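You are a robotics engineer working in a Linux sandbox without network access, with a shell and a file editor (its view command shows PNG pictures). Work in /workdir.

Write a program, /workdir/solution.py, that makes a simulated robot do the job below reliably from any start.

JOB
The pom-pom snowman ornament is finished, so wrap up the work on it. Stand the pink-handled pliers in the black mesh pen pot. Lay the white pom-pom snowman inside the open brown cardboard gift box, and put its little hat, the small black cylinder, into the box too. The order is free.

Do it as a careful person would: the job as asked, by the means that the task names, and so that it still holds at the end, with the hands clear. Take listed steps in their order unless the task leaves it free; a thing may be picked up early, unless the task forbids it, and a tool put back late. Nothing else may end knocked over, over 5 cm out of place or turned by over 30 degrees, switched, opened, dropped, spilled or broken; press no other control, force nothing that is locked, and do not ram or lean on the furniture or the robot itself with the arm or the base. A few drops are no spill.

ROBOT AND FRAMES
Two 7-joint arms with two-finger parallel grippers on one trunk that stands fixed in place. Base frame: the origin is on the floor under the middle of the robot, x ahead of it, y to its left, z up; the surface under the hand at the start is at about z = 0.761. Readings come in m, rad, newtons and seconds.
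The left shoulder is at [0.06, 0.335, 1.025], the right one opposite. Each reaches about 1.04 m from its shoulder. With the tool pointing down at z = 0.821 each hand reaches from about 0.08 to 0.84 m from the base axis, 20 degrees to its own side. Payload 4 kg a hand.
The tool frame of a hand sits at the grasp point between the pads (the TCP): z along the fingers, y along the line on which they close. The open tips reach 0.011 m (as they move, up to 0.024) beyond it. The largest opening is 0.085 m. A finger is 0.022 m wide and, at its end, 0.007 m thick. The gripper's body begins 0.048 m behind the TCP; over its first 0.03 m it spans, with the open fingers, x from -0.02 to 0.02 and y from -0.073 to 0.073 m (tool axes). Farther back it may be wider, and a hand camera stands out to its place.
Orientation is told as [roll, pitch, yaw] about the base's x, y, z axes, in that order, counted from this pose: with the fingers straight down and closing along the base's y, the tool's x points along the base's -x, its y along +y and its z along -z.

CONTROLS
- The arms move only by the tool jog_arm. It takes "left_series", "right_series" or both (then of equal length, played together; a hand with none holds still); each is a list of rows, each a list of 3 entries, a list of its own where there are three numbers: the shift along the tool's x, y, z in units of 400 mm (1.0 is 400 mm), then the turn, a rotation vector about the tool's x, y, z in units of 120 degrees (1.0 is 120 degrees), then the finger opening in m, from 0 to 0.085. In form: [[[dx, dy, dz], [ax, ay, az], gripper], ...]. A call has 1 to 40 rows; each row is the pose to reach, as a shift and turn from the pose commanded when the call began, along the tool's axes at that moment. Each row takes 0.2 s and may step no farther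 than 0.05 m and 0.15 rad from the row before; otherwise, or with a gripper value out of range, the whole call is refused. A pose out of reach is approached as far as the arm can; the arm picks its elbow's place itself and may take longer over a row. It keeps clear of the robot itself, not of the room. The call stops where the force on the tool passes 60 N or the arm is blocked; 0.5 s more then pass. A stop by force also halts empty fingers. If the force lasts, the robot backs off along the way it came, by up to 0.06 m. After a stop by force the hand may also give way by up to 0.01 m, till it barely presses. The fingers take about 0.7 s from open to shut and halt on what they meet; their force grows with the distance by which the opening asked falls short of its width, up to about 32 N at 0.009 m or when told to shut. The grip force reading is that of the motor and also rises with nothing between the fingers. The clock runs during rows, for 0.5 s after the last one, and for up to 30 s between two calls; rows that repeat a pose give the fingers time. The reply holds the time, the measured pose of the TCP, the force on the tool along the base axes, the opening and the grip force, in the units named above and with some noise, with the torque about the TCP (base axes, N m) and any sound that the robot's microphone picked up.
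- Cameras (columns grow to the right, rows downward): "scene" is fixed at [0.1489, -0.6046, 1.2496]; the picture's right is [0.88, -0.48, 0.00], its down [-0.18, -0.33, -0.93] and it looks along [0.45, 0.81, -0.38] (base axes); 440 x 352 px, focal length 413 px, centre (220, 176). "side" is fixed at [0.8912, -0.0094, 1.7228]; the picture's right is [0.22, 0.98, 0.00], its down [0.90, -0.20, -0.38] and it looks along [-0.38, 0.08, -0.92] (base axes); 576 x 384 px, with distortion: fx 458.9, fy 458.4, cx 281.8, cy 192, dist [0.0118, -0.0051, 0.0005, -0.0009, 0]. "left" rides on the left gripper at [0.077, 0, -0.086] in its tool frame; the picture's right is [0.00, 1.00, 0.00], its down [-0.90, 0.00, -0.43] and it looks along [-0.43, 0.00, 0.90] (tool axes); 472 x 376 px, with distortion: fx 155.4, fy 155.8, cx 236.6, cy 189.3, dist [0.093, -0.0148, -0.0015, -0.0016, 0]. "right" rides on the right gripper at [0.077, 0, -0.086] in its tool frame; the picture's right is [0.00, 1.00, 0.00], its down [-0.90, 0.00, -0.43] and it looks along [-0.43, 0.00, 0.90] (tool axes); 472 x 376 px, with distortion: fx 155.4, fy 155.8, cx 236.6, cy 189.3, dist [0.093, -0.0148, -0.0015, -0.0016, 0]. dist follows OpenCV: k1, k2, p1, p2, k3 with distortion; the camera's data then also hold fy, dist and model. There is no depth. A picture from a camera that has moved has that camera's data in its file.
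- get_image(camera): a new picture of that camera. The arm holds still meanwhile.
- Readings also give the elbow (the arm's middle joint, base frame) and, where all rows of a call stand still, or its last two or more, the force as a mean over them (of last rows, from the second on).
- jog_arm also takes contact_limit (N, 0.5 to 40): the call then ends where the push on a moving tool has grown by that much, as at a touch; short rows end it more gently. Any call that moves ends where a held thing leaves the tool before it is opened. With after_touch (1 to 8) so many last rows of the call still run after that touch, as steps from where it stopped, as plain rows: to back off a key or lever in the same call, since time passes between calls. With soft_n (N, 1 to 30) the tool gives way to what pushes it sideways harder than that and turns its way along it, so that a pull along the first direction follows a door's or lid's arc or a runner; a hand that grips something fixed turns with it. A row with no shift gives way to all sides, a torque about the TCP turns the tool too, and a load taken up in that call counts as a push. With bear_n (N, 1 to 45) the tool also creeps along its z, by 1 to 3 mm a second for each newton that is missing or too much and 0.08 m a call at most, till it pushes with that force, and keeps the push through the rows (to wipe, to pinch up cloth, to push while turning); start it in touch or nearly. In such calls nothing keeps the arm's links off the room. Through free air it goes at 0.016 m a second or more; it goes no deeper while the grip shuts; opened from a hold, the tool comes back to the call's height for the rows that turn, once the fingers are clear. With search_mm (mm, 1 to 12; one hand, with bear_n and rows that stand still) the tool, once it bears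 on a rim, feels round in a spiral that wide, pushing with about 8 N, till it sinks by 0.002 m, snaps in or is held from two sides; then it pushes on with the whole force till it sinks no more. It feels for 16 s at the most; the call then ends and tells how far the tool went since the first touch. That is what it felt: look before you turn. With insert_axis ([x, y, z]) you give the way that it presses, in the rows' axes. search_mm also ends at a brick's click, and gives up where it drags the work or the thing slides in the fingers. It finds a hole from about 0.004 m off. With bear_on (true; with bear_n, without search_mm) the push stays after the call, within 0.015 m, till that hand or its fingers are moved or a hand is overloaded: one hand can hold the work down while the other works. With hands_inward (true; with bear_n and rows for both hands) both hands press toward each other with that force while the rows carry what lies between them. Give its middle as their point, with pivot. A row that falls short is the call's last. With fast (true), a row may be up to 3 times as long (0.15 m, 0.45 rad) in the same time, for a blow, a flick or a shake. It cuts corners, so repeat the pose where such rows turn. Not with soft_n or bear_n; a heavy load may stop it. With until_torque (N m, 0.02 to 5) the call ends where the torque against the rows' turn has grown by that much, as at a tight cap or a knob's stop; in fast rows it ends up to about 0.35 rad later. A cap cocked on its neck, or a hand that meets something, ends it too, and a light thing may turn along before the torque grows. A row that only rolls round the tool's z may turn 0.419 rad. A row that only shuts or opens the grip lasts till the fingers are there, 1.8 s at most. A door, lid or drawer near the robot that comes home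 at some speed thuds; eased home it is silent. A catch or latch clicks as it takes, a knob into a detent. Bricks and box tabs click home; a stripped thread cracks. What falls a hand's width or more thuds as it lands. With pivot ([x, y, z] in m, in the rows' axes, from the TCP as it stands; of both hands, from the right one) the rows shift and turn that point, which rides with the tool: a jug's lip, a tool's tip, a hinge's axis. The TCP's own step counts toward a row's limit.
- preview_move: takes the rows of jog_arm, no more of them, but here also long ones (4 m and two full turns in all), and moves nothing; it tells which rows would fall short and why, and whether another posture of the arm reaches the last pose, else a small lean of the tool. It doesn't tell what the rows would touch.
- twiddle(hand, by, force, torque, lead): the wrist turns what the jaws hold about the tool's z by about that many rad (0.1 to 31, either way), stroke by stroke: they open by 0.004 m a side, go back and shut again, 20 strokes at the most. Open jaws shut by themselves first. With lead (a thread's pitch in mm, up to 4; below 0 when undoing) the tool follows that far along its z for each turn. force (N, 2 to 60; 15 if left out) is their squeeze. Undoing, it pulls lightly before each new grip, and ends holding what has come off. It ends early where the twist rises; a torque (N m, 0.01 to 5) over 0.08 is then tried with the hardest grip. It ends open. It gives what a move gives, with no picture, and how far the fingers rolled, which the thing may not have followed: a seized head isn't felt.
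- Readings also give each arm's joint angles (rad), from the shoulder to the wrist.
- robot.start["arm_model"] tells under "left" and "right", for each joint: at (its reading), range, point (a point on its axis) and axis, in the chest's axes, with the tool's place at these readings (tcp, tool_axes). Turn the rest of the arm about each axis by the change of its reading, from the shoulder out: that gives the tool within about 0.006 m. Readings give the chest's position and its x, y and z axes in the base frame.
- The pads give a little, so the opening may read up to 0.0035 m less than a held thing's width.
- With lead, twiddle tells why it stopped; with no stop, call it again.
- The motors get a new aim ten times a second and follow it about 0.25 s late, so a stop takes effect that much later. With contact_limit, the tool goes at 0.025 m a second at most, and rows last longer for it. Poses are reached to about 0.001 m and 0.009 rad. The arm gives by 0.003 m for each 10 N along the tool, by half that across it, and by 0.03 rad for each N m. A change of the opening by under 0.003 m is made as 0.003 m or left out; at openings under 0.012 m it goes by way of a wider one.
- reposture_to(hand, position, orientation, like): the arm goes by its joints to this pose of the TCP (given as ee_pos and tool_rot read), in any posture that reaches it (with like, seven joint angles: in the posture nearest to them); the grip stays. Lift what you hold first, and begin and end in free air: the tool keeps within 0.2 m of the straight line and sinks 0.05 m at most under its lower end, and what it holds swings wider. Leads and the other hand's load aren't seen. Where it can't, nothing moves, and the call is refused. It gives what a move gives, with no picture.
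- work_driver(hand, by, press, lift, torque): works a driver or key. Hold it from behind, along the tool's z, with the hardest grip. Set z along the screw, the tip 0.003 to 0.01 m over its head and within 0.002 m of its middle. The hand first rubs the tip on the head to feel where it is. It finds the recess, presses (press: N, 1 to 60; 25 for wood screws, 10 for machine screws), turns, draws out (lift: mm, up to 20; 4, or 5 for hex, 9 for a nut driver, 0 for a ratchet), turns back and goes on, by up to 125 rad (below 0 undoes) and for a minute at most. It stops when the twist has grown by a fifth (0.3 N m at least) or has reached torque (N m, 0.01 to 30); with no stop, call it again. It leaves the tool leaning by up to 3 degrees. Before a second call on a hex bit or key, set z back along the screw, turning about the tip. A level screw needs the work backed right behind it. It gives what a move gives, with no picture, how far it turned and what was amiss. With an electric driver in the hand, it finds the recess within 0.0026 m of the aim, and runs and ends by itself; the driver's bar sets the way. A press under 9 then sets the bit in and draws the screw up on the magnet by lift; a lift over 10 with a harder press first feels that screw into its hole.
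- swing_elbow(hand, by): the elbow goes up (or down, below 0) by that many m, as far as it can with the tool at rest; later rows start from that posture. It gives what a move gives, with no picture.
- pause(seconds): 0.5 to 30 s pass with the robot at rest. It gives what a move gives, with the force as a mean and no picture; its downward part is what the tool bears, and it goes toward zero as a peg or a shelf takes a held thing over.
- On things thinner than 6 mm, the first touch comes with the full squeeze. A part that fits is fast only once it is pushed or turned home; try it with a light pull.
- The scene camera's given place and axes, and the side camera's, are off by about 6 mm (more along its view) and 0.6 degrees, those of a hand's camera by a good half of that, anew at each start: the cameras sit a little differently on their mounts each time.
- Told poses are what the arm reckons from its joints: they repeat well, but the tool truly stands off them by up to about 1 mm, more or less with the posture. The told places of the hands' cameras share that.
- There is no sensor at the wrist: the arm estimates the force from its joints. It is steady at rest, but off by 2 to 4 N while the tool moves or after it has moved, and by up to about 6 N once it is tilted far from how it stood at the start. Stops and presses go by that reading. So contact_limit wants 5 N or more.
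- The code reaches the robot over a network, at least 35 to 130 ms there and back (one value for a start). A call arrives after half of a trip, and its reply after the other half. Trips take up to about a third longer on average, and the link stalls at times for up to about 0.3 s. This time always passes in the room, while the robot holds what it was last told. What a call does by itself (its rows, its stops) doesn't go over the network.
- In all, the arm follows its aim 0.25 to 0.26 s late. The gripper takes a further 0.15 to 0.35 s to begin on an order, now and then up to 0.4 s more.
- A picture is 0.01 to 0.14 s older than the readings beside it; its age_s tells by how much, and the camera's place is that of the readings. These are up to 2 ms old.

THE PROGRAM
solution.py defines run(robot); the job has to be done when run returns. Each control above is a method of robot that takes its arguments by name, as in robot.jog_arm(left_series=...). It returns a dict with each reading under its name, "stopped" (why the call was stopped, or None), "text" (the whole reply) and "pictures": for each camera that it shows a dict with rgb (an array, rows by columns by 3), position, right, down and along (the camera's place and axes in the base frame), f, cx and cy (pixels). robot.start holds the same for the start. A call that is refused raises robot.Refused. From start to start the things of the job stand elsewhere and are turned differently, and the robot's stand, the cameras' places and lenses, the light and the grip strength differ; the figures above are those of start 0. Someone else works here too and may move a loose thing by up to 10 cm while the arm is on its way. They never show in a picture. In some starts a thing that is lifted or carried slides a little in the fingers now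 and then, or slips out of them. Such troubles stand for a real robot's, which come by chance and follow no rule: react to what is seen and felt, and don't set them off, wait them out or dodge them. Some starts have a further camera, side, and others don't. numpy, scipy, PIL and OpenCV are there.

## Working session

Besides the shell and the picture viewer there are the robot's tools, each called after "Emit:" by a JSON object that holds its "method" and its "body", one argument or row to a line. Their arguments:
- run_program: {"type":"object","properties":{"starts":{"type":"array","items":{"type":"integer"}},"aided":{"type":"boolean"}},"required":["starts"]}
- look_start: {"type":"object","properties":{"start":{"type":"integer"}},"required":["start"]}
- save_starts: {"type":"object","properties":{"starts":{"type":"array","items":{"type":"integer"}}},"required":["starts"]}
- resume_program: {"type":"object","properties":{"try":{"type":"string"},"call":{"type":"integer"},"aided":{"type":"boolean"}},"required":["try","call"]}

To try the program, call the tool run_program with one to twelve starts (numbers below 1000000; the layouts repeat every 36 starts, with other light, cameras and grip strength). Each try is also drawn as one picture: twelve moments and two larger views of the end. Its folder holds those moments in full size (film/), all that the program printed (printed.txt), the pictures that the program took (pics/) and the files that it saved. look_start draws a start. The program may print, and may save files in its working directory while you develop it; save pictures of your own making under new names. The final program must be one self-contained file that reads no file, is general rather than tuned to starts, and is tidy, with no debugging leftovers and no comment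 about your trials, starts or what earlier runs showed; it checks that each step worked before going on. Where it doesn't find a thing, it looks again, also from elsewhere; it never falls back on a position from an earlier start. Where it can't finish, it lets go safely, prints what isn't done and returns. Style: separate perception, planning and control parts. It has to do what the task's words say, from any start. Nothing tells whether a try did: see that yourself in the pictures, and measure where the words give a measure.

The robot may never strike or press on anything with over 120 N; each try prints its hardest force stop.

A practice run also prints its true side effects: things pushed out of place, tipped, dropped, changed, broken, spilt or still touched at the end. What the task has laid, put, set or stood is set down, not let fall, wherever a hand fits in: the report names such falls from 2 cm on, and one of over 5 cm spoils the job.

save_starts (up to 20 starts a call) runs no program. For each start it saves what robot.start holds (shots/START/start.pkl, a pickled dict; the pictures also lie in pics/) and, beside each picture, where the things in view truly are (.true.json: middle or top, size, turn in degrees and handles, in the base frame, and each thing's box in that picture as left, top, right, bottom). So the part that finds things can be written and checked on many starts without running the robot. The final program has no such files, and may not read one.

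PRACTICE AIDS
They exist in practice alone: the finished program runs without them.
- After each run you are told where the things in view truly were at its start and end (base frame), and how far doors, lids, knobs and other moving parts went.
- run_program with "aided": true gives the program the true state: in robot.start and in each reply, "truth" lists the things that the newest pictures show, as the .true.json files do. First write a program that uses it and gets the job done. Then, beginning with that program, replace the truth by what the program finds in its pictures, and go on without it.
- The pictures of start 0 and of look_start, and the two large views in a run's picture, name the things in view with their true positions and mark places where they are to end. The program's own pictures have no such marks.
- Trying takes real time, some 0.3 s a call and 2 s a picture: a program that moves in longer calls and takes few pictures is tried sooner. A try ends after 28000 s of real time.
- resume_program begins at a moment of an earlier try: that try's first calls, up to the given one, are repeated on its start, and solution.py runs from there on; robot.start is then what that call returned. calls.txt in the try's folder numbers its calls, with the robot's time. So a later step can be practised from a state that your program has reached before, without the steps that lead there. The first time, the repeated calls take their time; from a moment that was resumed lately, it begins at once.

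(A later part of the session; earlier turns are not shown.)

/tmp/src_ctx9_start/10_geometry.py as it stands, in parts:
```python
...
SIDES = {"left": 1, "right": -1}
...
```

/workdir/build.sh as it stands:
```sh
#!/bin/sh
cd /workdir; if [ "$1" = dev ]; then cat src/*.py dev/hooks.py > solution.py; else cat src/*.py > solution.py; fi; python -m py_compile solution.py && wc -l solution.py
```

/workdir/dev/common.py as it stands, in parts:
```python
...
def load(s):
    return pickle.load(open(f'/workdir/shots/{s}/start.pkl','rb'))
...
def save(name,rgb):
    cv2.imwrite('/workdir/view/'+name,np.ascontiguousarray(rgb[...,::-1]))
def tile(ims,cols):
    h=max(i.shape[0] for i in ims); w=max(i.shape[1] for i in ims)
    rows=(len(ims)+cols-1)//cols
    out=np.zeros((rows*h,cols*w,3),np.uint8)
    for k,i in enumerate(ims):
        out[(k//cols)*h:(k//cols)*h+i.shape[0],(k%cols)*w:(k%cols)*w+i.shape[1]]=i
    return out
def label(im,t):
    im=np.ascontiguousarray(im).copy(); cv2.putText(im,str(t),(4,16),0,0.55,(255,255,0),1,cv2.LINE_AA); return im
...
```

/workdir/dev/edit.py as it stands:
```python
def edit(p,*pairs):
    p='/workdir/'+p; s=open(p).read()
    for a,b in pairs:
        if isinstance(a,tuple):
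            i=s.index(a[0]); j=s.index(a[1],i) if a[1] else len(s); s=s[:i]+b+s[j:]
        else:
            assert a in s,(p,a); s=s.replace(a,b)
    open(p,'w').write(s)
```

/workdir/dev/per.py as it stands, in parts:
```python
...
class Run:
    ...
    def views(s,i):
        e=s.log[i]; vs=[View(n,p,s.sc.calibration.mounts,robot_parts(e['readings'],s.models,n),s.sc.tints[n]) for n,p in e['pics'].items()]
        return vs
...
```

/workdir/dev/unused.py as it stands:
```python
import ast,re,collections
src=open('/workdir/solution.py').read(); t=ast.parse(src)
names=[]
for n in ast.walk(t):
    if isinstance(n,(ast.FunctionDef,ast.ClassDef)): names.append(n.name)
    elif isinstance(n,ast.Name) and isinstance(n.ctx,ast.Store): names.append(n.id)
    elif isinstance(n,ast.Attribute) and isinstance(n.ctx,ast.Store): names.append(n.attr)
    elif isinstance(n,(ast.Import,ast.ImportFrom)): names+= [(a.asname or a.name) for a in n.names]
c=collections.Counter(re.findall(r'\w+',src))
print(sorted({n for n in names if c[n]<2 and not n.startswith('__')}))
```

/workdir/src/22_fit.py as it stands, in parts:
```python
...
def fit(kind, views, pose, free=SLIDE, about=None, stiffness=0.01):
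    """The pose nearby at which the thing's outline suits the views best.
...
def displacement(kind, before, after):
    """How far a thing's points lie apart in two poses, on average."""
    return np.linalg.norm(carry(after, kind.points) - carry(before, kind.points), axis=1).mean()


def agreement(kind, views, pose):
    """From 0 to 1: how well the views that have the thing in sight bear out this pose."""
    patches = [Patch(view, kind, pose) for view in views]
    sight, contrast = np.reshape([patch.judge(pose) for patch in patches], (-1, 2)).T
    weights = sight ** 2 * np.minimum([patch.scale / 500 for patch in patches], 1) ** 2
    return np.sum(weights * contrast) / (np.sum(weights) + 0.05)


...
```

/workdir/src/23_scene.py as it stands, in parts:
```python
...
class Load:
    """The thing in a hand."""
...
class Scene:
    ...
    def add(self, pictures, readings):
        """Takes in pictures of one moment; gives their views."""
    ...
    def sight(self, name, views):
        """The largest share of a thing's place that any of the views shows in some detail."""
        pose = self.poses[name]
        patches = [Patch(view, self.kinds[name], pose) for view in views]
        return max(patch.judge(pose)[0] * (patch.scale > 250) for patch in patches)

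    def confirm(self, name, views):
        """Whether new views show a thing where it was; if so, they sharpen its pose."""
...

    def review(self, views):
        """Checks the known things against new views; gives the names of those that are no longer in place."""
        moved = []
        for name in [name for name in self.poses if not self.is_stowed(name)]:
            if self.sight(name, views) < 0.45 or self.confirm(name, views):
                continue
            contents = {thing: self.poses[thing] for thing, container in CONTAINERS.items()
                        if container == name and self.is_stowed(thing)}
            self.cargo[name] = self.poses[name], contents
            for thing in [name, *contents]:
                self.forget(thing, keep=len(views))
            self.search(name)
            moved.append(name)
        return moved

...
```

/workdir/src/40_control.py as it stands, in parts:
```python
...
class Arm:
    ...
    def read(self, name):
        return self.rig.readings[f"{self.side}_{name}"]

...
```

```bash
cd /workdir && sed -n '/^class View/,/^def /p' src/20_views.py | head -60; sed -n '/^def best_views/,/^def /p;/^def agreement/,/^def /p' src/2*.py; cat src/21_calibration.py
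```

```text
class View:
    """An undistorted picture, its camera's place, and what each pixel looks like."""

    def __init__(self, name, picture, mounts, robot_parts, tints):
        self.name, self.mounts = name, mounts
        axes = np.array([picture["right"], picture["down"], picture["along"]]).T
        self.told_pose = frame(picture["position"], Rotation.from_matrix(axes).as_matrix())
        self.focal = np.array([picture["f"], picture.get("fy", picture["f"])])
        self.centre = np.array([picture["cx"], picture["cy"]]) - 0.5
        lens = np.array([[self.focal[0], 0, self.centre[0]], [0, self.focal[1], self.centre[1]], [0, 0, 1]])
        self.shape = picture["rgb"].shape[:2]
        source = cv2.initUndistortRectifyMap(lens, np.array(picture.get("dist", np.zeros(5)), float), None,
                                             lens, self.shape[::-1], cv2.CV_32FC1)
        rgb = cv2.remap(np.float32(picture["rgb"]), *source, cv2.INTER_LINEAR, None, cv2.BORDER_REPLICATE)
        framed = cv2.remap(np.ones(self.shape, np.uint8), *source, cv2.INTER_NEAREST) > 0
        margin = disc(5 if name in SIDES else 7)
        self.clear = framed & ~cv2.dilate(self.mask(robot_parts), margin).astype(bool)
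        cues = colour_cues(rgb, paper_colour(self, rgb, tints))
        self.light = np.float16(cues.pop("light"))
        self._packed = {name: zlib.compress(np.uint8(np.rint(255 * cue)), 1) for name, cue in cues.items()}

    def cue(self, *names):
        """From 0 to 1: how much each pixel looks like any of some materials."""
        cues = (np.frombuffer(zlib.decompress(self._packed[name]), np.uint8).reshape(self.shape) for name in names)
        return functools.reduce(np.maximum, cues, np.uint8(0)) / np.float32(255)

    def through(self, opening):
        """The same view, cut down to what shows through an opening."""
        view = copy.copy(self)
        view.clear = self.clear & (self.mask([opening]) > 0)
        return view

    @property
    def pose(self):
        return self.told_pose @ self.mounts[self.name]

    def project(self, points):
        """Pixels of points; those behind the camera land far outside the picture."""
        pose = self.pose
        local = (points - pose[:3, 3]) @ pose[:3, :3]
        return np.clip(local[..., :2] / np.maximum(local[..., 2:], 0.005) * self.focal, -2e4, 2e4) + self.centre

    def rays(self, pixels):
        """Directions of pixels in the camera's frame."""
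        flat = (pixels - self.centre) / self.focal
        return np.concatenate([flat, np.ones(flat.shape[:-1] + (1,))], axis=-1)

    def depth(self, points):
        return (points - self.pose[:3, 3]) @ self.pose[:3, 2]

    def scale(self, point):
        """Pixels to the metre at a point."""
        return self.focal[0] / max(self.depth(point), 0.05)

    def sample(self, image, points):
        """The image's values at a table of points, 0 outside the picture."""
        return cv2.remap(np.float32(image), np.float32(self.project(points)), None, cv2.INTER_LINEAR)

    def mask(self, parts):
        """The pixels covered by convex parts."""
def best_views(views, place, count, apart):
    """The views that show a place best, from viewpoints that lie apart."""
    around = place + circle(0.04, count=8)[None]
    merits = {view: view.sample(view.clear, around).mean() * min(view.scale(place), 1000) for view in views}
    return distinct(sorted((view for view in reversed(views) if merits[view] > 0), key=merits.get, reverse=True),
                    apart)[:count]


def robot_parts(readings, models, camera):
def agreement(kind, views, pose):
    """From 0 to 1: how well the views that have the thing in sight bear out this pose."""
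    patches = [Patch(view, kind, pose) for view in views]
    sight, contrast = np.reshape([patch.judge(pose) for patch in patches], (-1, 2)).T
    weights = sight ** 2 * np.minimum([patch.scale / 500 for patch in patches], 1) ** 2
    return np.sum(weights * contrast) / (np.sum(weights) + 0.05)


def openness(kind, views, pose):


class Calibration:
    """Corrects how the cameras sit on their mounts, so that their views of the table agree."""

    GRID = Grid(*WORK_AREA, 0.0015)
    MARK_Z = TABLE_Z + 0.004
    PARTNERS = 12       # earlier views that each new one is compared with
    VIEWS = 24          # that are enough

    def __init__(self, cameras):
        self.cameras = list(cameras)
        self.mounts = {name: np.eye(4) for name in cameras}
        self.spread = np.array([[0.003, 0.003, 0.006] + [0.35 * DEG] * 3 if name in SIDES else
                                [0.005, 0.005, 0.010] + [0.6 * DEG] * 3 for name in cameras])
        self.flats, self.matches, self.count = [], [], 0

    def _flatten(self, view):
        """The view laid flat on the table with its contrast evened out, and where it is of use."""
        plane = self.GRID.plane(self.MARK_Z)
        pixel_size = np.maximum(view.depth(plane), 0) ** 1.5 / view.focal[0] / np.sqrt(view.pose[2, 3] - TABLE_Z)
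        usable = (view.sample(view.clear, plane) > 0.99) & (pixel_size < 0.0045)
        light = blur(view.sample(view.light, plane), 1.3)
        image = np.uint8(np.clip(128 + 350 * (light - blur(light, 5)), 0, 255))
        return image, cv2.erode(np.uint8(usable), disc(10))

    def _sightings(self, view, pose, cells):
        """Camera number, told camera pose and ray for cells of a view that was flattened from a pose."""
        points = np.c_[self.GRID.low + cells[:, ::-1] * self.GRID.cell, np.full(len(cells), self.MARK_Z)]
        return (np.full(len(cells), self.cameras.index(view.name)),
                np.repeat(view.told_pose[None], len(cells), axis=0), carry(np.linalg.inv(pose), points))

    def learn(self, views):
        if self.count < self.VIEWS:
            self.count += len(views)
            for view in views:
                self._match(view)
            self._solve()

    def _match(self, view):
        """Finds the view's marks on the table again in earlier views."""
        image, usable = self._flatten(view)
        corners = cv2.goodFeaturesToTrack(image, 200, 0.02, 10, mask=usable, blockSize=9)
        if corners is None:
            return
        for other, other_pose, other_image, other_usable in self.flats:
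            marks = corners[other_usable[tuple(corners[:, 0, ::-1].astype(int).T)] > 0, 0]
            if len(marks) == 0:
                continue
            found = cv2.calcOpticalFlowPyrLK(image, other_image, marks, None, maxLevel=1)[0]
            back = cv2.calcOpticalFlowPyrLK(other_image, image, found, None, maxLevel=1)[0]
            good = (np.linalg.norm(back - marks, axis=1) < 0.5) & (np.linalg.norm(found - marks, axis=1) < 20)
            for k in np.flatnonzero(good):
                patches = (cv2.getRectSubPix(image, (21, 21), marks[k].tolist()),
                           cv2.getRectSubPix(other_image, (21, 21), found[k].tolist()))
                good[k] = cv2.matchTemplate(*patches, cv2.TM_CCOEFF_NORMED)[0, 0] > 0.8
            if good.any():
                self.matches.append(self._sightings(view, view.pose, marks[good])
                                    + self._sightings(other, other_pose, found[good]))
        self.flats = self.flats[1 - self.PARTNERS:] + [(view, view.pose, image, usable)]

    def _mounts(self, values):
        return np.array([frame(step[:3], turn(step[3:])) for step in values.reshape(-1, 6) * self.spread])

    def _on_table(self, values, cameras, told_poses, rays):
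        poses = told_poses @ self._mounts(values)[cameras]
        directions = np.einsum("nij,nj->ni", poses[:, :3, :3], rays)
        slopes = directions[:, :2] / -directions[:, 2:]
        return poses[:, :2, 3] + slopes * (poses[:, 2:3, 3] - self.MARK_Z), slopes

    def _solve(self):
        """Robust least squares; a mark's unknown height only shifts it along the parallax."""
        if not self.matches:
            return
        columns = [np.concatenate(column) for column in zip(*self.matches)]
        values = np.zeros(self.spread.size)
        parallax = self._on_table(values, *columns[:3])[1] - self._on_table(values, *columns[3:])[1]
        amount = np.linalg.norm(parallax, axis=1)
        along = parallax / np.maximum(amount, 1e-6)[:, None]

        def gaps(values):
            gap = self._on_table(values, *columns[:3])[0] - self._on_table(values, *columns[3:])[0]
            return np.r_[gap[:, 0] * along[:, 1] - gap[:, 1] * along[:, 0], np.sum(gap * along, axis=1)]

        base = gaps(values)
        slopes = np.array([gaps(step) - base for step in np.eye(len(values))]).T
        for tolerance in np.geomspace(0.008, 0.001, 30):
            scale = np.r_[np.full(len(amount), tolerance), np.hypot(tolerance, 0.005 * amount)]
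            weighted = 0.2 * slopes.T / (scale ** 2 + (base + slopes @ values) ** 2)
            values = -np.linalg.solve(weighted @ slopes + np.eye(len(values)), weighted @ base)
        self.mounts.update(zip(self.cameras, self._mounts(values)))
```

```bash
cd /workdir && cat > /tmp/c.py <<'E'
import glob,json,sys,numpy as np,cv2
sys.path.insert(0,'/workdir/dev')
from common import save,tile,label
P=np.array([0.994,0.010,0.761]); ims=[]
a=np.linspace(0,2*np.pi,40); ring=np.c_[0.04*np.cos(a),0.04*np.sin(a),0*a]
for n in (105,108,109,110,112,113,114,119,120,121,123,124,125,135,136):
    f=glob.glob(f'/workdir/runs/047_start1033/pics/{n:03d}_*.json')[0]; c=json.load(open(f))
    K=np.array([[c['f'],0,c['cx']],[0,c.get('fy',c['f']),c['cy']],[0,0,1]]); im=cv2.undistort(cv2.imread(f[:-4]+'png')[...,::-1].copy(),K,np.array(c.get('dist',np.zeros(5)),float))
    R=np.array([c['right'],c['down'],c['along']])
    def pr(X): l=(X-c['position'])@R.T; return (l/l[...,2:])@K.T
    u=pr(P+[0,0,0.05])[:2]; z=((P-c['position'])@R.T)[2]; r=0.13*c['f']/abs(z); k=120/r
    out=cv2.warpAffine(im,np.array([[k,0,120-k*u[0]],[0,k,120-k*u[1]]]),(240,240),flags=cv2.INTER_CUBIC)
    for h in (0,0.098): cv2.polylines(out,[np.int32(((pr(P+ring+[0,0,h])[:,:2]-u)*k+120)*16)],True,(0,255,0),1,cv2.LINE_AA,4)
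    ims.append(label(out,f.split('/')[-1][:-5]))
save('a.png',tile(ims,5))
E
python /tmp/c.py
```

```text
Traceback (most recent call last):
  File "/tmp/c.py", line 7, in <module>
    f=glob.glob(f'/workdir/runs/047_start1033/pics/{n:03d}_*.json')[0]; c=json.load(open(f))
      ~~~~~~~~~~~~~~~~~~~~~~~~~~~~~~~~~~~~~~~~~~~~~~~~~~~~~~~~~~~~~^^^
IndexError: list index out of range
```

```bash
cd /workdir && ls runs/047_start1033/pics | grep png | sed -n 55,90p | tr '\n' ' '; sed -i 's/for n in (105,.*):/for f in [g for g in sorted(glob.glob("\/workdir\/runs\/047_start1033\/pics\/*.json")) if 104<int(g.split("\/")[-1][:3])<140][:15]:/; s/f=glob.glob(.*)\[0\]; c=json/c=json/' /tmp/c.py && python /tmp/c.py
```

```text
126_left.png 127_scene.png 128_side.png 130_left.png 131_scene.png 132_side.png 133_left.png 134_scene.png 135_side.png 137_left.png 138_scene.png 139_side.png 141_left.png 142_scene.png 143_side.png 144_left.png 145_scene.png 146_side.png 154_left.png 155_scene.png 156_side.png 158_left.png 160_left.png 162_left.png 166_left.png 169_left.png 171_left.png 172_scene.png 173_side.png 175_left.png 176_scene.png 177_side.png 178_left.png 179_scene.png 180_side.png 188_left.png 
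```

View /workdir/view/a.png

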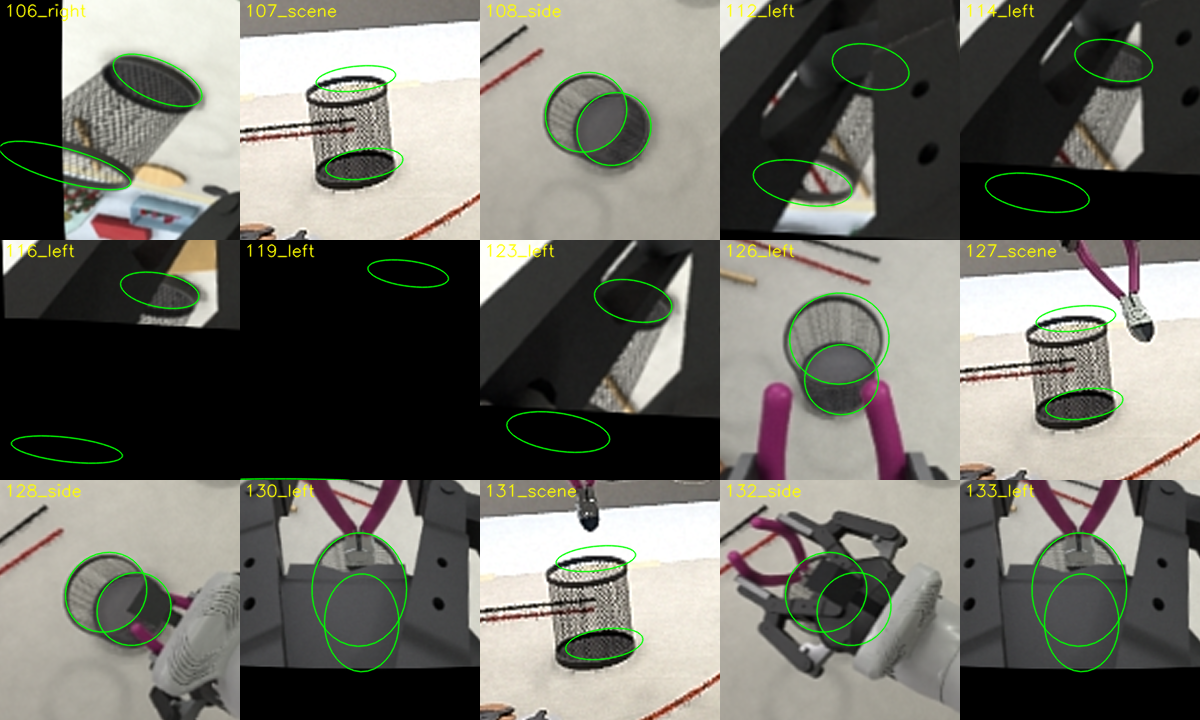

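```bash
cd /workdir && python - <<'E'
import sys; sys.path.insert(0,'/workdir/dev')
from edit import edit
edit('src/23_scene.py',
('''    def review(self, views):
''','''    def _is_in_place(self, name, views):
        return not views or self.sight(name, views) < 0.45 or self.confirm(name, views)

    def _shows_no_change(self, name, view):
        """Whether a fixed camera has a thing just where it had it before, however far off its calibration is."""
        if view.name in SIDES:
            return False
        first = next((old for old in self.views[self.since[name]:]
                      if old.name == view.name and self.sight(name, [old]) >= 0.45), view)
        if first is view:
            return False
        kind = self.kinds[name]
        then = fit(kind, [first], self.poses[name])
        now = fit(kind, [view], then)
        return displacement(kind, then, now) < 0.75 * self.MOVED and agreement(kind, [view], now) > kind.enough

    def review(self, views):
'''),
('''            if self.sight(name, views) < 0.45 or self.confirm(name, views):
                continue
''','''            if (self._is_in_place(name, views)
                    or self._is_in_place(name, [view for view in views if not self._shows_no_change(name, view)])):
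                continue
'''))
E
cat > dev/rereview.py <<'E'
# usage: rereview.py TRY...  for each logged alarm at a look with fixed cameras: does the present review still raise it?
exec(open('/workdir/dev/per.py').read())
import re
for name in sys.argv[1:]:
    lines=open(f'/workdir/runs/{name}/calls.log').read().split('\n'); todo={}; last=None
    for k,l in enumerate(lines):
        m=re.match(r'\s+look (\d+) (.*?\])',l)
        if m: last=int(m[1]) if 'scene' in m[2] else None
        m=re.match(r'\s+UNCONFIRMED (\w+) (.*)',l)
        if m and last: todo.setdefault(last,[]).append((m[1],m[2]))
    if not todo: continue
    r=Run(name,1); sc=r.sc
    for i in range(1,max(todo)+1):
        e=r.log[i]; sc.load=e['load'] and Load(**e['load']); vs=sc.add(e['pics'],e['readings'])
        for n,t in todo.get(i,[]):
            sc.poses=dict(e['poses']); sc.since=dict(e['since'])
            if n not in sc.poses: continue
            old=sc._is_in_place(n,vs); sc.poses=dict(e['poses'])
            same=[v.name for v in vs if sc._shows_no_change(n,v)]
            new=old or sc._is_in_place(n,[v for v in vs if v.name not in same])
            print(name,i,n,t,'| old','ok' if old else 'ALARM','new','ok' if new else 'ALARM',same,flush=True)
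E
T=($(ls runs | grep -E "^0(29|30|32|36|39|43|44|45|46)_" | while read d; do [ -f runs/$d/log.pkl ] && echo $d; done)); N=${#T[@]}; echo $N
python dev/rereview.py ${T[@]:0:$((N/2))} > /tmp/r1.txt 2>&1 & python dev/rereview.py ${T[@]:$((N/2))} > /tmp/r2.txt 2>&1; wait; cat /tmp/r1.txt /tmp/r2.txt | cut -c1-150
```

```text
108
029_start196 6 hat sight 1.00 agree 0.83 shift 58 | old ALARM new ALARM []
029_start198 39 pot sight 1.00 agree 0.75 shift 11 | old ALARM new ALARM []
029_start199 38 pot sight 0.62 agree 0.63 shift 11 | old ALARM new ok ['scene']
029_start199 40 pot sight 0.81 agree 0.58 shift 10 | old ALARM new ALARM ['scene']
030_start198 34 pot sight 1.00 agree 0.67 shift 68 | old ALARM new ALARM []
032_start212 8 hat sight 1.00 agree 0.86 shift 17 | old ALARM new ALARM []
043_start289 8 hat sight 1.00 agree 0.00 shift 67 | old ALARM new ALARM []
043_start292 25 pot sight 1.00 agree 0.90 shift 15 | old ALARM new ok ['scene']
043_start292 28 pot sight 1.00 agree 0.91 shift 14 | old ALARM new ok ['scene']
043_start292 44 pliers sight 1.00 agree 0.73 shift 40 | old ALARM new ALARM []
044_start298 8 hat sight 1.00 agree 0.72 shift 34 | old ALARM new ALARM []
044_start302 46 box sight 0.94 agree 0.89 shift 64 | old ALARM new ALARM []
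045_start310 30 pot sight 1.00 agree 0.73 shift 12 | old ALARM new ALARM []
045_start372 8 hat sight 1.00 agree 0.00 shift 13 | old ALARM new ALARM []
```

```bash
cd /workdir && ./build.sh && wc -l solution.py && awk 'length>120' solution.py && python dev/unused.py && python -c "import ast;ast.parse(open('solution.py').read());print('ok')" && diff dev/solution_047.py solution.py
```

```text
2016 solution.py
2016 solution.py
[]
ok
1097a1098,1113
>     def _is_in_place(self, name, views):
>         return not views or self.sight(name, views) < 0.45 or self.confirm(name, views)
> 
>     def _shows_no_change(self, name, view):
>         """Whether a fixed camera has a thing just where it had it before, however far off its calibration is."""
>         if view.name in SIDES:
>             return False
>         first = next((old for old in self.views[self.since[name]:]
>                       if old.name == view.name and self.sight(name, [old]) >= 0.45), view)
>         if first is view:
>             return False
>         kind = self.kinds[name]
>         then = fit(kind, [first], self.poses[name])
>         now = fit(kind, [view], then)
>         return displacement(kind, then, now) < 0.75 * self.MOVED and agreement(kind, [view], now) > kind.enough
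> 
1102c1118,1119
<             if self.sight(name, views) < 0.45 or self.confirm(name, views):
---
>             if (self._is_in_place(name, views)
>                     or self._is_in_place(name, [view for view in views if not self._shows_no_change(name, view)])):
```

```bash
cd /workdir && sed -n 1,520p solution.py
```

```text
"""Wrap up the snowman ornament: hat and snowman into the gift box, pliers into the pen pot.

Parts: geometry (frames, shapes, kinematics), perception (pictures to poses),
planning (poses to grasps and set-downs), control (motions) and the job itself.
All poses are 4 x 4 matrices in the base frame, lengths in m, angles in rad.
"""
import copy
import functools
import itertools
import zlib
from dataclasses import dataclass, replace

import cv2
import numpy as np
from scipy import optimize
from scipy.spatial.transform import Rotation

cv2.setNumThreads(1)

# ======================================================================================
# Geometry
# ======================================================================================

TABLE_Z = 0.761
SAFE_Z = TABLE_Z + 0.120    # over everything that stands on the table
FULL_OPENING = 0.085
SIDES = {"left": 1, "right": -1}
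UP = np.array([0.0, 0.0, 1.0])
DEG = np.pi / 180

BOX_SIZE = np.array([0.125, 0.085, 0.070])      # frame: middle of the underside, x lengthwise
BOX_WALL, BOX_FLOOR = 0.003, 0.004
POT_RADIUS, POT_HEIGHT, POT_FLOOR = 0.040, 0.098, 0.004     # frame: middle of the underside
HAT_RADIUS, HAT_HEIGHT = 0.0125, 0.022          # frame: its middle
BALL_CENTRES = np.array([[0, 0, 0], [0.046, 0, -0.005]])    # snowman: body, head
BALL_RADII = np.array([0.026, 0.021])
FLUFF = 0.003                                   # loose yarn around each ball
NOSE = np.array([0.044, -0.004, 0.019])
HANDLE_RADIUS = 0.0045                          # pliers' frame: tip of the jaws, handles along -x
HANDLE_LINE = np.array([[-0.050, 0.006], [-0.0685, 0.0136], [-0.0885, 0.0203], [-0.1085, 0.0224],
                        [-0.1285, 0.0205], [-0.149, 0.0155]])
PLIERS_PIVOT = np.array([-0.0225, 0.0, 0.0])


def frame(position=(0, 0, 0), rotation=np.eye(3)):
    """A pose, or a stack of poses."""
    pose = np.zeros(np.broadcast_shapes(np.shape(position)[:-1], rotation.shape[:-2]) + (4, 4))
    pose[..., :3, :3], pose[..., :3, 3], pose[..., 3, 3] = rotation, position, 1
    return pose


def carry(pose, points):
    """Points of a frame, expressed in its parent; pose may be a stack of poses."""
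    moved = np.asarray(points) @ np.swapaxes(pose[..., :3, :3], -1, -2)
    return moved + (pose[:3, 3] if pose.ndim == 2 else pose[:, None, :3, 3])


def in_batches(measure, poses, points):
    """A measure of some points of a frame in each of many poses, taken a few at a time to spare memory."""
    return np.concatenate([measure(carry(batch, points)) for batch in np.array_split(poses, len(poses) // 64 + 1)])


def shifted(pose, shift):
    return frame(pose[..., :3, 3] + shift, pose[..., :3, :3])


def raised(pose, rise):
    return shifted(pose, np.multiply.outer(rise, UP))


def lowest(pose, points):
    """The height of the lowest of some points of a frame."""
    return (pose[..., 2, :3] @ points.T).min(axis=-1) + pose[..., 2, 3]


def turn(vector):
    return Rotation.from_rotvec(vector).as_matrix()


def yaw_pitch_roll(yaw, pitch, roll):
    return Rotation.from_euler("ZYX", np.stack(np.broadcast_arrays(yaw, pitch, roll), axis=-1)).as_matrix()


def turn_vector(rotation):
    return Rotation.from_matrix(rotation).as_rotvec()


def level(angle):
    """The horizontal unit vector with this heading."""
    return np.stack([np.cos(angle), np.sin(angle), np.zeros_like(angle)], axis=-1)


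def heading(vector):
    return np.arctan2(vector[..., 1], vector[..., 0])


def dot(a, b):
    return np.sum(a * b, axis=-1)


def wrap(angle):
    return (angle + np.pi) % (2 * np.pi) - np.pi


def lean(angle, toward):
    """The turn that swings a downward axis by an angle toward a heading."""
    return turn(angle * level(toward - np.pi / 2))


def hand_down(camera_heading, pitch=0.0, roll=0.0):
    """Tool axes with the fingers down and the camera on the side of a heading; pitch swings them to that side."""
    return yaw_pitch_roll(camera_heading, -pitch, np.pi + roll)


def gap_between(a, b):
    """Distance and angle between two poses."""
    return (np.linalg.norm(a[:3, 3] - b[:3, 3]),
            np.linalg.norm(turn_vector(a[:3, :3].T @ b[:3, :3])))


def combinations(*choices):
    return np.array(list(itertools.product(*choices)), float)


def cuboid(xs, ys, zs):
    return combinations(xs, ys, zs)


def circle(radius, z=0.0, count=24):
    angles = np.linspace(0, 2 * np.pi, count, endpoint=False)
    return np.c_[radius * np.cos(angles), radius * np.sin(angles), np.full(count, z)]


def cylinder(radius, bottom, top, count=24):
    return np.r_[circle(radius, bottom, count), circle(radius, top, count)]


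def sphere(radius, count=120):
    z = np.linspace(-1, 1, count)
    angles = np.arange(count) * np.pi * (3 - np.sqrt(5))
    return radius * np.c_[np.sqrt(1 - z * z) * np.cos(angles), np.sqrt(1 - z * z) * np.sin(angles), z]


def tip_reach(opening):
    """How far the fingertips stand beyond the TCP; they move on an arc."""
    return np.sqrt(0.0575 ** 2 - (opening / 2 - 0.0055) ** 2) - 0.033


def finger_sections(opening):
    """The links of one finger and half of the palm: (half width in x, outline in tool y, z)."""
    pad = np.array([opening / 2, tip_reach(opening)])
    elbow, crank = pad + [0.026, -0.051], np.array([0.062, pad[1] - 0.098])
    knuckle, root = pad + [0.008, -0.044], np.array([0.013, -0.077])
    across = np.array([0.006, 0.0])
    return [
        (0.011, pad + [[0, 0], [0.008, 0], [0.0145, -0.012], [0.0145, -0.040], [0, -0.040]]),
        (0.0135, pad + [[0, -0.040], [0.0145, -0.039], [0.027, -0.043], [0.032, -0.051], [0, -0.051]]),
        (0.0135, np.array([elbow - across, elbow + across, crank + across, crank - across])),
        (0.0195, np.array([knuckle + [0, 0.005], knuckle + across, root + across, root - across,
                           knuckle - across])),
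        (0.020, np.array([[0, -0.048], [0.024, -0.048], [0.042, -0.080], [0, -0.080]])),
    ]


def gripper_parts(opening):
    """Convex parts of fingers and palm in the tool frame."""
    return [np.array([[x, side * y, z] for x in (-half, half) for y, z in outline])
            for side in (1, -1) for half, outline in finger_sections(opening)]


WRIST_PARTS = [cylinder(0.043, -0.140, -0.080, 12), cylinder(0.047, -0.350, -0.140, 12),
               cuboid((0.035, 0.105), (-0.025, 0.025), (-0.125, -0.075))]


@functools.cache
def hand_points(opening, spacing=0.005):
    """Points on the outside of the whole hand in the tool frame."""
    points = []
    for half, outline in finger_sections(opening):
        for a, b in zip(outline, np.roll(outline, -1, axis=0)):
            count = int(np.ceil(np.linalg.norm(b - a) / spacing))
            for y, z in np.linspace(a, b, count, endpoint=False):
                points.append(cuboid((-half, 0, half), (-y, y), (z,)))
    points += [circle(0.040 if z > -0.14 else 0.047, z, 12) for z in np.arange(-0.09, -0.36, -0.03)]
    points.append(cuboid(np.linspace(0.06, 0.105, 4), (-0.025, 0, 0.025), (-0.125, -0.075)))
    return np.concatenate(points)


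class Kinematics:
    """One arm's joints, from the model that the robot tells at the start."""

    STRETCH = 0.728     # farthest comfortable distance from the shoulder to the wrist

    def __init__(self, start, side):
        model = start["arm_model"][side]
        chest = frame(start["chest position"], np.array(start["chest axes"]).T)
        self.rest, self.limits = np.array(model["at"]), np.array(model["range"])
        self.points = carry(chest, model["point"])
        self.axes = np.array(model["axis"]) @ chest[:3, :3].T
        self.axes /= np.linalg.norm(self.axes, axis=1, keepdims=True)
        tool_axes = Rotation.from_matrix(np.array(model["tool_axes"]).T).as_matrix()
        self.tool = chest @ frame(model["tcp"], tool_axes)
        self.shoulder = self.points[1]
        self.hand_length = (self.tool[:3, 3] - self.points[5]) @ self.tool[:3, 2]
        self.upper_arm, self.forearm = np.linalg.norm(np.diff(self.points[1::2], axis=0), axis=1)
        self.spin = self.axes[0, 2]

    def chain(self, joints):
        """The tool pose, and each joint's point and axis."""
        rotation, shift = np.eye(3), np.zeros(3)
        points, axes = np.empty((7, 3)), np.empty((7, 3))
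        for i, step in enumerate(turn(self.axes * (joints - self.rest)[:, None])):
            points[i], axes[i] = rotation @ self.points[i] + shift, rotation @ self.axes[i]
            rotation = rotation @ step
            shift = points[i] - rotation @ self.points[i]
        return frame(shift, rotation) @ self.tool, points, axes

    def wrist(self, poses):
        """The wrist's place as seen from the shoulder."""
        return poses[..., :3, 3] - self.hand_length * poses[..., :3, 2] - self.shoulder

    def stretch(self, poses):
        return np.linalg.norm(self.wrist(poses), axis=-1)

    def within_reach(self, pose):
        """The pose, drawn in level toward the shoulder as far as the arm needs."""
        wrist = self.wrist(pose)
        excess = np.hypot(*wrist[:2]) - np.sqrt(max(self.STRETCH ** 2 - wrist[2] ** 2, 0))
        return shifted(pose, -max(excess, 0) * level(heading(wrist)))

    def wrist_angles(self, poses):
        """The last three joints' angles when the elbow stands straight over the line from shoulder to wrist."""
        wrist = self.wrist(poses)
        stretch = np.linalg.norm(wrist, axis=-1, keepdims=True)
        dip = np.arccos(np.clip((self.forearm ** 2 + stretch ** 2 - self.upper_arm ** 2)
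                                / (2 * self.forearm * stretch), -1, 1))
        normal = level(heading(wrist) + np.pi / 2)
        forearm = (np.cos(dip) * wrist + np.sin(dip) * np.cross(normal, wrist)) / stretch
        hinge = np.cross(forearm, poses[..., :3, 2])
        hinge *= np.where(dot(hinge, normal) < 0, -1, 1)[..., None] / np.linalg.norm(hinge, axis=-1, keepdims=True)
        return (np.arctan2(dot(np.cross(normal, hinge), forearm), dot(normal, hinge)),
                np.arctan2(dot(np.cross(forearm, poses[..., :3, 2]), hinge), dot(forearm, poses[..., :3, 2])),
                np.arctan2(dot(poses[..., :3, 0], hinge), -dot(poses[..., :3, 1], hinge)))

    def solve(self, pose):
        """Joint angles with the elbow up that put the tool at a pose, or None."""
        if self.stretch(pose) > self.STRETCH + 0.004:
            return None
        wrist = self.wrist(pose)
        bend = 2 * np.arccos(min(np.linalg.norm(wrist) / (self.upper_arm + self.forearm), 0.99))
        slope = np.arctan2(np.hypot(wrist[0], wrist[1]), wrist[2]) - 0.43 * bend
        twist, flex, roll = self.wrist_angles(pose)
        joints = np.array([self.spin * heading(wrist), slope, 0, bend, -self.spin * twist, flex, self.spin * roll])
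        for _ in range(60):
            tool, points, axes = self.chain(joints)
            error = np.r_[pose[:3, 3] - tool[:3, 3], 0.3 * turn_vector(pose[:3, :3] @ tool[:3, :3].T)]
            if np.linalg.norm(error) < 5e-4:
                return joints if abs(joints[2]) < 0.5 else None
            jacobian = np.r_[np.cross(axes, tool[:3, 3] - points).T, 0.3 * axes.T]
            step = jacobian.T @ np.linalg.solve(jacobian @ jacobian.T + 1e-4 * np.eye(6), error)
            joints = np.clip(joints + step * min(1, 0.3 / np.abs(step).max()),
                             self.limits[:, 0] + 0.08, self.limits[:, 1] - 0.08)
        return None


def tool_pose(readings, side):
    rotation = Rotation.from_euler("xyz", readings[side + "_tool_rot"]).as_matrix()
    return frame(readings[side + "_ee_pos"], rotation @ hand_down(np.pi))


# ======================================================================================
# Perception
# ======================================================================================

def ramp(values, zero, one):
    """0 at one threshold, 1 at the other, linear between."""
    return np.clip((values - zero) / (one - zero), 0, 1).astype(np.float32)


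def blur(image, sigma):
    return cv2.GaussianBlur(image, (0, 0), sigma)


def disc(radius):
    reach = int(np.ceil(radius))
    steps = np.arange(-reach, reach + 1)
    return (np.hypot(*np.meshgrid(steps, steps)) <= radius + 0.01).astype(np.uint8)


class Grid:
    """Square cells over a part of the table; rows run along x, columns along y."""

    def __init__(self, low, high, cell):
        self.low, self.cell = np.array(low[:2], float), cell
        xs, ys = (np.arange(a, b, cell) for a, b in zip(self.low, high))
        self.xy = np.stack(np.meshgrid(xs, ys, indexing="ij"), axis=-1)
        self.shape = self.xy.shape[:2]

    @classmethod
    def around(cls, centre, reach, cell):
        return cls(centre[:2] - reach, centre[:2] + reach, cell)

    def plane(self, z):
        return np.dstack([self.xy, np.full(self.shape, z)])

    def index(self, points):
        cells = np.rint((points[..., :2] - self.low) / self.cell).astype(int)
        return tuple(np.clip(cells[..., k], 0, self.shape[k] - 1) for k in (0, 1))


class View:
    """An undistorted picture, its camera's place, and what each pixel looks like."""

    def __init__(self, name, picture, mounts, robot_parts, tints):
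        self.name, self.mounts = name, mounts
        axes = np.array([picture["right"], picture["down"], picture["along"]]).T
        self.told_pose = frame(picture["position"], Rotation.from_matrix(axes).as_matrix())
        self.focal = np.array([picture["f"], picture.get("fy", picture["f"])])
        self.centre = np.array([picture["cx"], picture["cy"]]) - 0.5
        lens = np.array([[self.focal[0], 0, self.centre[0]], [0, self.focal[1], self.centre[1]], [0, 0, 1]])
        self.shape = picture["rgb"].shape[:2]
        source = cv2.initUndistortRectifyMap(lens, np.array(picture.get("dist", np.zeros(5)), float), None,
                                             lens, self.shape[::-1], cv2.CV_32FC1)
        rgb = cv2.remap(np.float32(picture["rgb"]), *source, cv2.INTER_LINEAR, None, cv2.BORDER_REPLICATE)
        framed = cv2.remap(np.ones(self.shape, np.uint8), *source, cv2.INTER_NEAREST) > 0
        margin = disc(5 if name in SIDES else 7)
        self.clear = framed & ~cv2.dilate(self.mask(robot_parts), margin).astype(bool)
        cues = colour_cues(rgb, paper_colour(self, rgb, tints))
        self.light = np.float16(cues.pop("light"))
        self._packed = {name: zlib.compress(np.uint8(np.rint(255 * cue)), 1) for name, cue in cues.items()}

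    def cue(self, *names):
        """From 0 to 1: how much each pixel looks like any of some materials."""
        cues = (np.frombuffer(zlib.decompress(self._packed[name]), np.uint8).reshape(self.shape) for name in names)
        return functools.reduce(np.maximum, cues, np.uint8(0)) / np.float32(255)

    def through(self, opening):
        """The same view, cut down to what shows through an opening."""
        view = copy.copy(self)
        view.clear = self.clear & (self.mask([opening]) > 0)
        return view

    @property
    def pose(self):
        return self.told_pose @ self.mounts[self.name]

    def project(self, points):
        """Pixels of points; those behind the camera land far outside the picture."""
        pose = self.pose
        local = (points - pose[:3, 3]) @ pose[:3, :3]
        return np.clip(local[..., :2] / np.maximum(local[..., 2:], 0.005) * self.focal, -2e4, 2e4) + self.centre

    def rays(self, pixels):
        """Directions of pixels in the camera's frame."""
        flat = (pixels - self.centre) / self.focal
        return np.concatenate([flat, np.ones(flat.shape[:-1] + (1,))], axis=-1)

    def depth(self, points):
        return (points - self.pose[:3, 3]) @ self.pose[:3, 2]

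    def scale(self, point):
        """Pixels to the metre at a point."""
        return self.focal[0] / max(self.depth(point), 0.05)

    def sample(self, image, points):
        """The image's values at a table of points, 0 outside the picture."""
        return cv2.remap(np.float32(image), np.float32(self.project(points)), None, cv2.INTER_LINEAR)

    def mask(self, parts):
        """The pixels covered by convex parts."""
        mask = np.zeros(self.shape, np.uint8)
        for part in parts:
            if self.depth(part).max() > 0.02:
                outline = cv2.convexHull(np.float32(self.project(part)))
                cv2.fillConvexPoly(mask, np.int32(np.rint(outline * 16)), 1, shift=4)
        return mask


def distinct(views, apart):
    """The first of the views from each viewpoint."""
    chosen = []
    for view in views:
        if all(np.linalg.norm(view.told_pose[:3, 3] - other.told_pose[:3, 3]) > apart for other in chosen):
            chosen.append(view)
    return chosen


def best_views(views, place, count, apart):
    """The views that show a place best, from viewpoints that lie apart."""
    around = place + circle(0.04, count=8)[None]
    merits = {view: view.sample(view.clear, around).mean() * min(view.scale(place), 1000) for view in views}
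    return distinct(sorted((view for view in reversed(views) if merits[view] > 0), key=merits.get, reverse=True),
                    apart)[:count]


def robot_parts(readings, models, camera):
    """Convex parts of both arms, as far as they can hide something from this camera."""
    parts = []
    for side, model in models.items():
        tool = tool_pose(readings, side)
        hand = gripper_parts(min(readings[side + "_grip_width"], FULL_OPENING))
        parts += [carry(tool, part) for part in hand + ([] if camera == side else WRIST_PARTS)]
        if camera != side:
            joints = model.chain(np.array(readings[side + "_joint angles"]))[1][1::2]
            parts += [np.r_[a + sphere(0.075, 30), b + sphere(0.075, 30)] for a, b in zip(joints, joints[1:])]
    return parts


WORK_AREA = (0.15, -0.50), (1.15, 0.95)


def paper_colour(view, rgb, tints):
    """The colour of the paper that covers the table; tints collects what this camera made of it."""
    plane = Grid((0.30, -0.30), (0.95, 0.80), 0.008).plane(TABLE_Z)
    colours = view.sample(blur(rgb, 1.0), plane)[view.sample(view.clear, plane) > 0.99] + 1
    colours = colours[colours.max(axis=1) < 1.5 * colours.min(axis=1)]
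    brightness, tint = 180.0, np.ones(3)
    if len(colours) > 50:
        colours = colours[colours.mean(axis=1) >= 0.6 * np.percentile(colours.mean(axis=1), 90)]
        brightness = np.median(colours.mean(axis=1))
        tint = np.median(colours / colours.mean(axis=1, keepdims=True), axis=0)
        if brightness * tint.max() < 240:
            tints.append(tint)
    return np.float32(brightness * (np.median(tints, axis=0) if tints else tint))


def colour_cues(rgb, paper):
    """Maps from 0 to 1 that tell how much each pixel looks like each material."""
    logs = np.log((rgb + 6) / (paper + 6))
    light = logs.mean(axis=2)
    smooth = blur(logs, 0.7)
    warm, yellow = smooth[..., 0] - smooth[..., 1], smooth[..., 1] - smooth[..., 2]
    hue = yellow / np.maximum(warm, 0.1)
    tint = blur(warm + yellow, 0.8)
    grey = ramp(np.hypot(warm, yellow), 0.40, 0.22)
    white, cool = grey * ramp(blur(light, 2.0), -1.1, -0.8), ramp(tint, -0.015, -0.045)
    dark = ramp(light, -0.25, -0.65) * grey
    lines = ramp(blur(cv2.morphologyEx(light, cv2.MORPH_BLACKHAT, disc(7)), 0.8), 0.12, 0.45) * grey
    fine = blur(light, 0.6)
    speckle = np.minimum(blur(cv2.morphologyEx(fine, cv2.MORPH_TOPHAT, disc(3.5)), 2.0),
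                         blur(cv2.morphologyEx(fine, cv2.MORPH_BLACKHAT, disc(3.5)), 2.0))
    cues = dict(
        light=light,
        brown=(np.minimum(ramp(yellow, 0.08, 0.22), ramp(warm, 0.03, 0.11))
               * ramp(hue, 0.6, 0.85) * ramp(warm, 0.70, 0.55)),
        pink=ramp(warm, 0.15, 0.50) * ramp(hue, -0.15, -0.35),
        red=ramp(warm, 0.35, 0.70) * ramp(np.abs(hue), 0.40, 0.25),
        orange=ramp(warm, 0.30, 0.55) * ramp(hue, 0.25, 0.45) * ramp(light, -0.9, -0.7),
        black=ramp(light, -0.55, -1.00) * grey,
        mesh=np.maximum(dark, lines),
        wire=np.maximum(lines, dark - cv2.erode(dark, disc(3))),
        woolly=white * cool * ramp(speckle, 0.004, 0.012),
        fluffy=white * np.maximum(cool * ramp(speckle, 0.008, 0.022),
                                  ramp(tint, 0.15, 0.08) * ramp(speckle, 0.035, 0.060)),
        gaudy=ramp(tint, 0.05, 0.10),
        glare=ramp(blur(rgb.max(axis=2), 1.5), 225, 245),
    )
    coloured = ramp(np.hypot(warm, yellow), 0.12, 0.25)
    cues["clutter"] = np.maximum(coloured, cues["black"]) * np.where(warm > 0.1, ramp(hue, -0.3, -0.1), 1)
    cues["pale"] = 1 - np.maximum(cues["brown"], cues["black"])
    cues["bare"] = (1 - coloured) * ramp(light, -0.8, -0.5)
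    return cues


class Calibration:
    """Corrects how the cameras sit on their mounts, so that their views of the table agree."""

    GRID = Grid(*WORK_AREA, 0.0015)
    MARK_Z = TABLE_Z + 0.004
    PARTNERS = 12       # earlier views that each new one is compared with
    VIEWS = 24          # that are enough

    def __init__(self, cameras):
        self.cameras = list(cameras)
        self.mounts = {name: np.eye(4) for name in cameras}
        self.spread = np.array([[0.003, 0.003, 0.006] + [0.35 * DEG] * 3 if name in SIDES else
                                [0.005, 0.005, 0.010] + [0.6 * DEG] * 3 for name in cameras])
        self.flats, self.matches, self.count = [], [], 0

    def _flatten(self, view):
        """The view laid flat on the table with its contrast evened out, and where it is of use."""
        plane = self.GRID.plane(self.MARK_Z)
        pixel_size = np.maximum(view.depth(plane), 0) ** 1.5 / view.focal[0] / np.sqrt(view.pose[2, 3] - TABLE_Z)
        usable = (view.sample(view.clear, plane) > 0.99) & (pixel_size < 0.0045)
        light = blur(view.sample(view.light, plane), 1.3)
        image = np.uint8(np.clip(128 + 350 * (light - blur(light, 5)), 0, 255))
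        return image, cv2.erode(np.uint8(usable), disc(10))

    def _sightings(self, view, pose, cells):
        """Camera number, told camera pose and ray for cells of a view that was flattened from a pose."""
        points = np.c_[self.GRID.low + cells[:, ::-1] * self.GRID.cell, np.full(len(cells), self.MARK_Z)]
        return (np.full(len(cells), self.cameras.index(view.name)),
                np.repeat(view.told_pose[None], len(cells), axis=0), carry(np.linalg.inv(pose), points))

    def learn(self, views):
        if self.count < self.VIEWS:
            self.count += len(views)
            for view in views:
                self._match(view)
            self._solve()

    def _match(self, view):
        """Finds the view's marks on the table again in earlier views."""
        image, usable = self._flatten(view)
        corners = cv2.goodFeaturesToTrack(image, 200, 0.02, 10, mask=usable, blockSize=9)
        if corners is None:
            return
        for other, other_pose, other_image, other_usable in self.flats:
            marks = corners[other_usable[tuple(corners[:, 0, ::-1].astype(int).T)] > 0, 0]
            if len(marks) == 0:
                continue
            found = cv2.calcOpticalFlowPyrLK(image, other_image, marks, None, maxLevel=1)[0]
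            back = cv2.calcOpticalFlowPyrLK(other_image, image, found, None, maxLevel=1)[0]
            good = (np.linalg.norm(back - marks, axis=1) < 0.5) & (np.linalg.norm(found - marks, axis=1) < 20)
            for k in np.flatnonzero(good):
                patches = (cv2.getRectSubPix(image, (21, 21), marks[k].tolist()),
                           cv2.getRectSubPix(other_image, (21, 21), found[k].tolist()))
                good[k] = cv2.matchTemplate(*patches, cv2.TM_CCOEFF_NORMED)[0, 0] > 0.8
            if good.any():
                self.matches.append(self._sightings(view, view.pose, marks[good])
```

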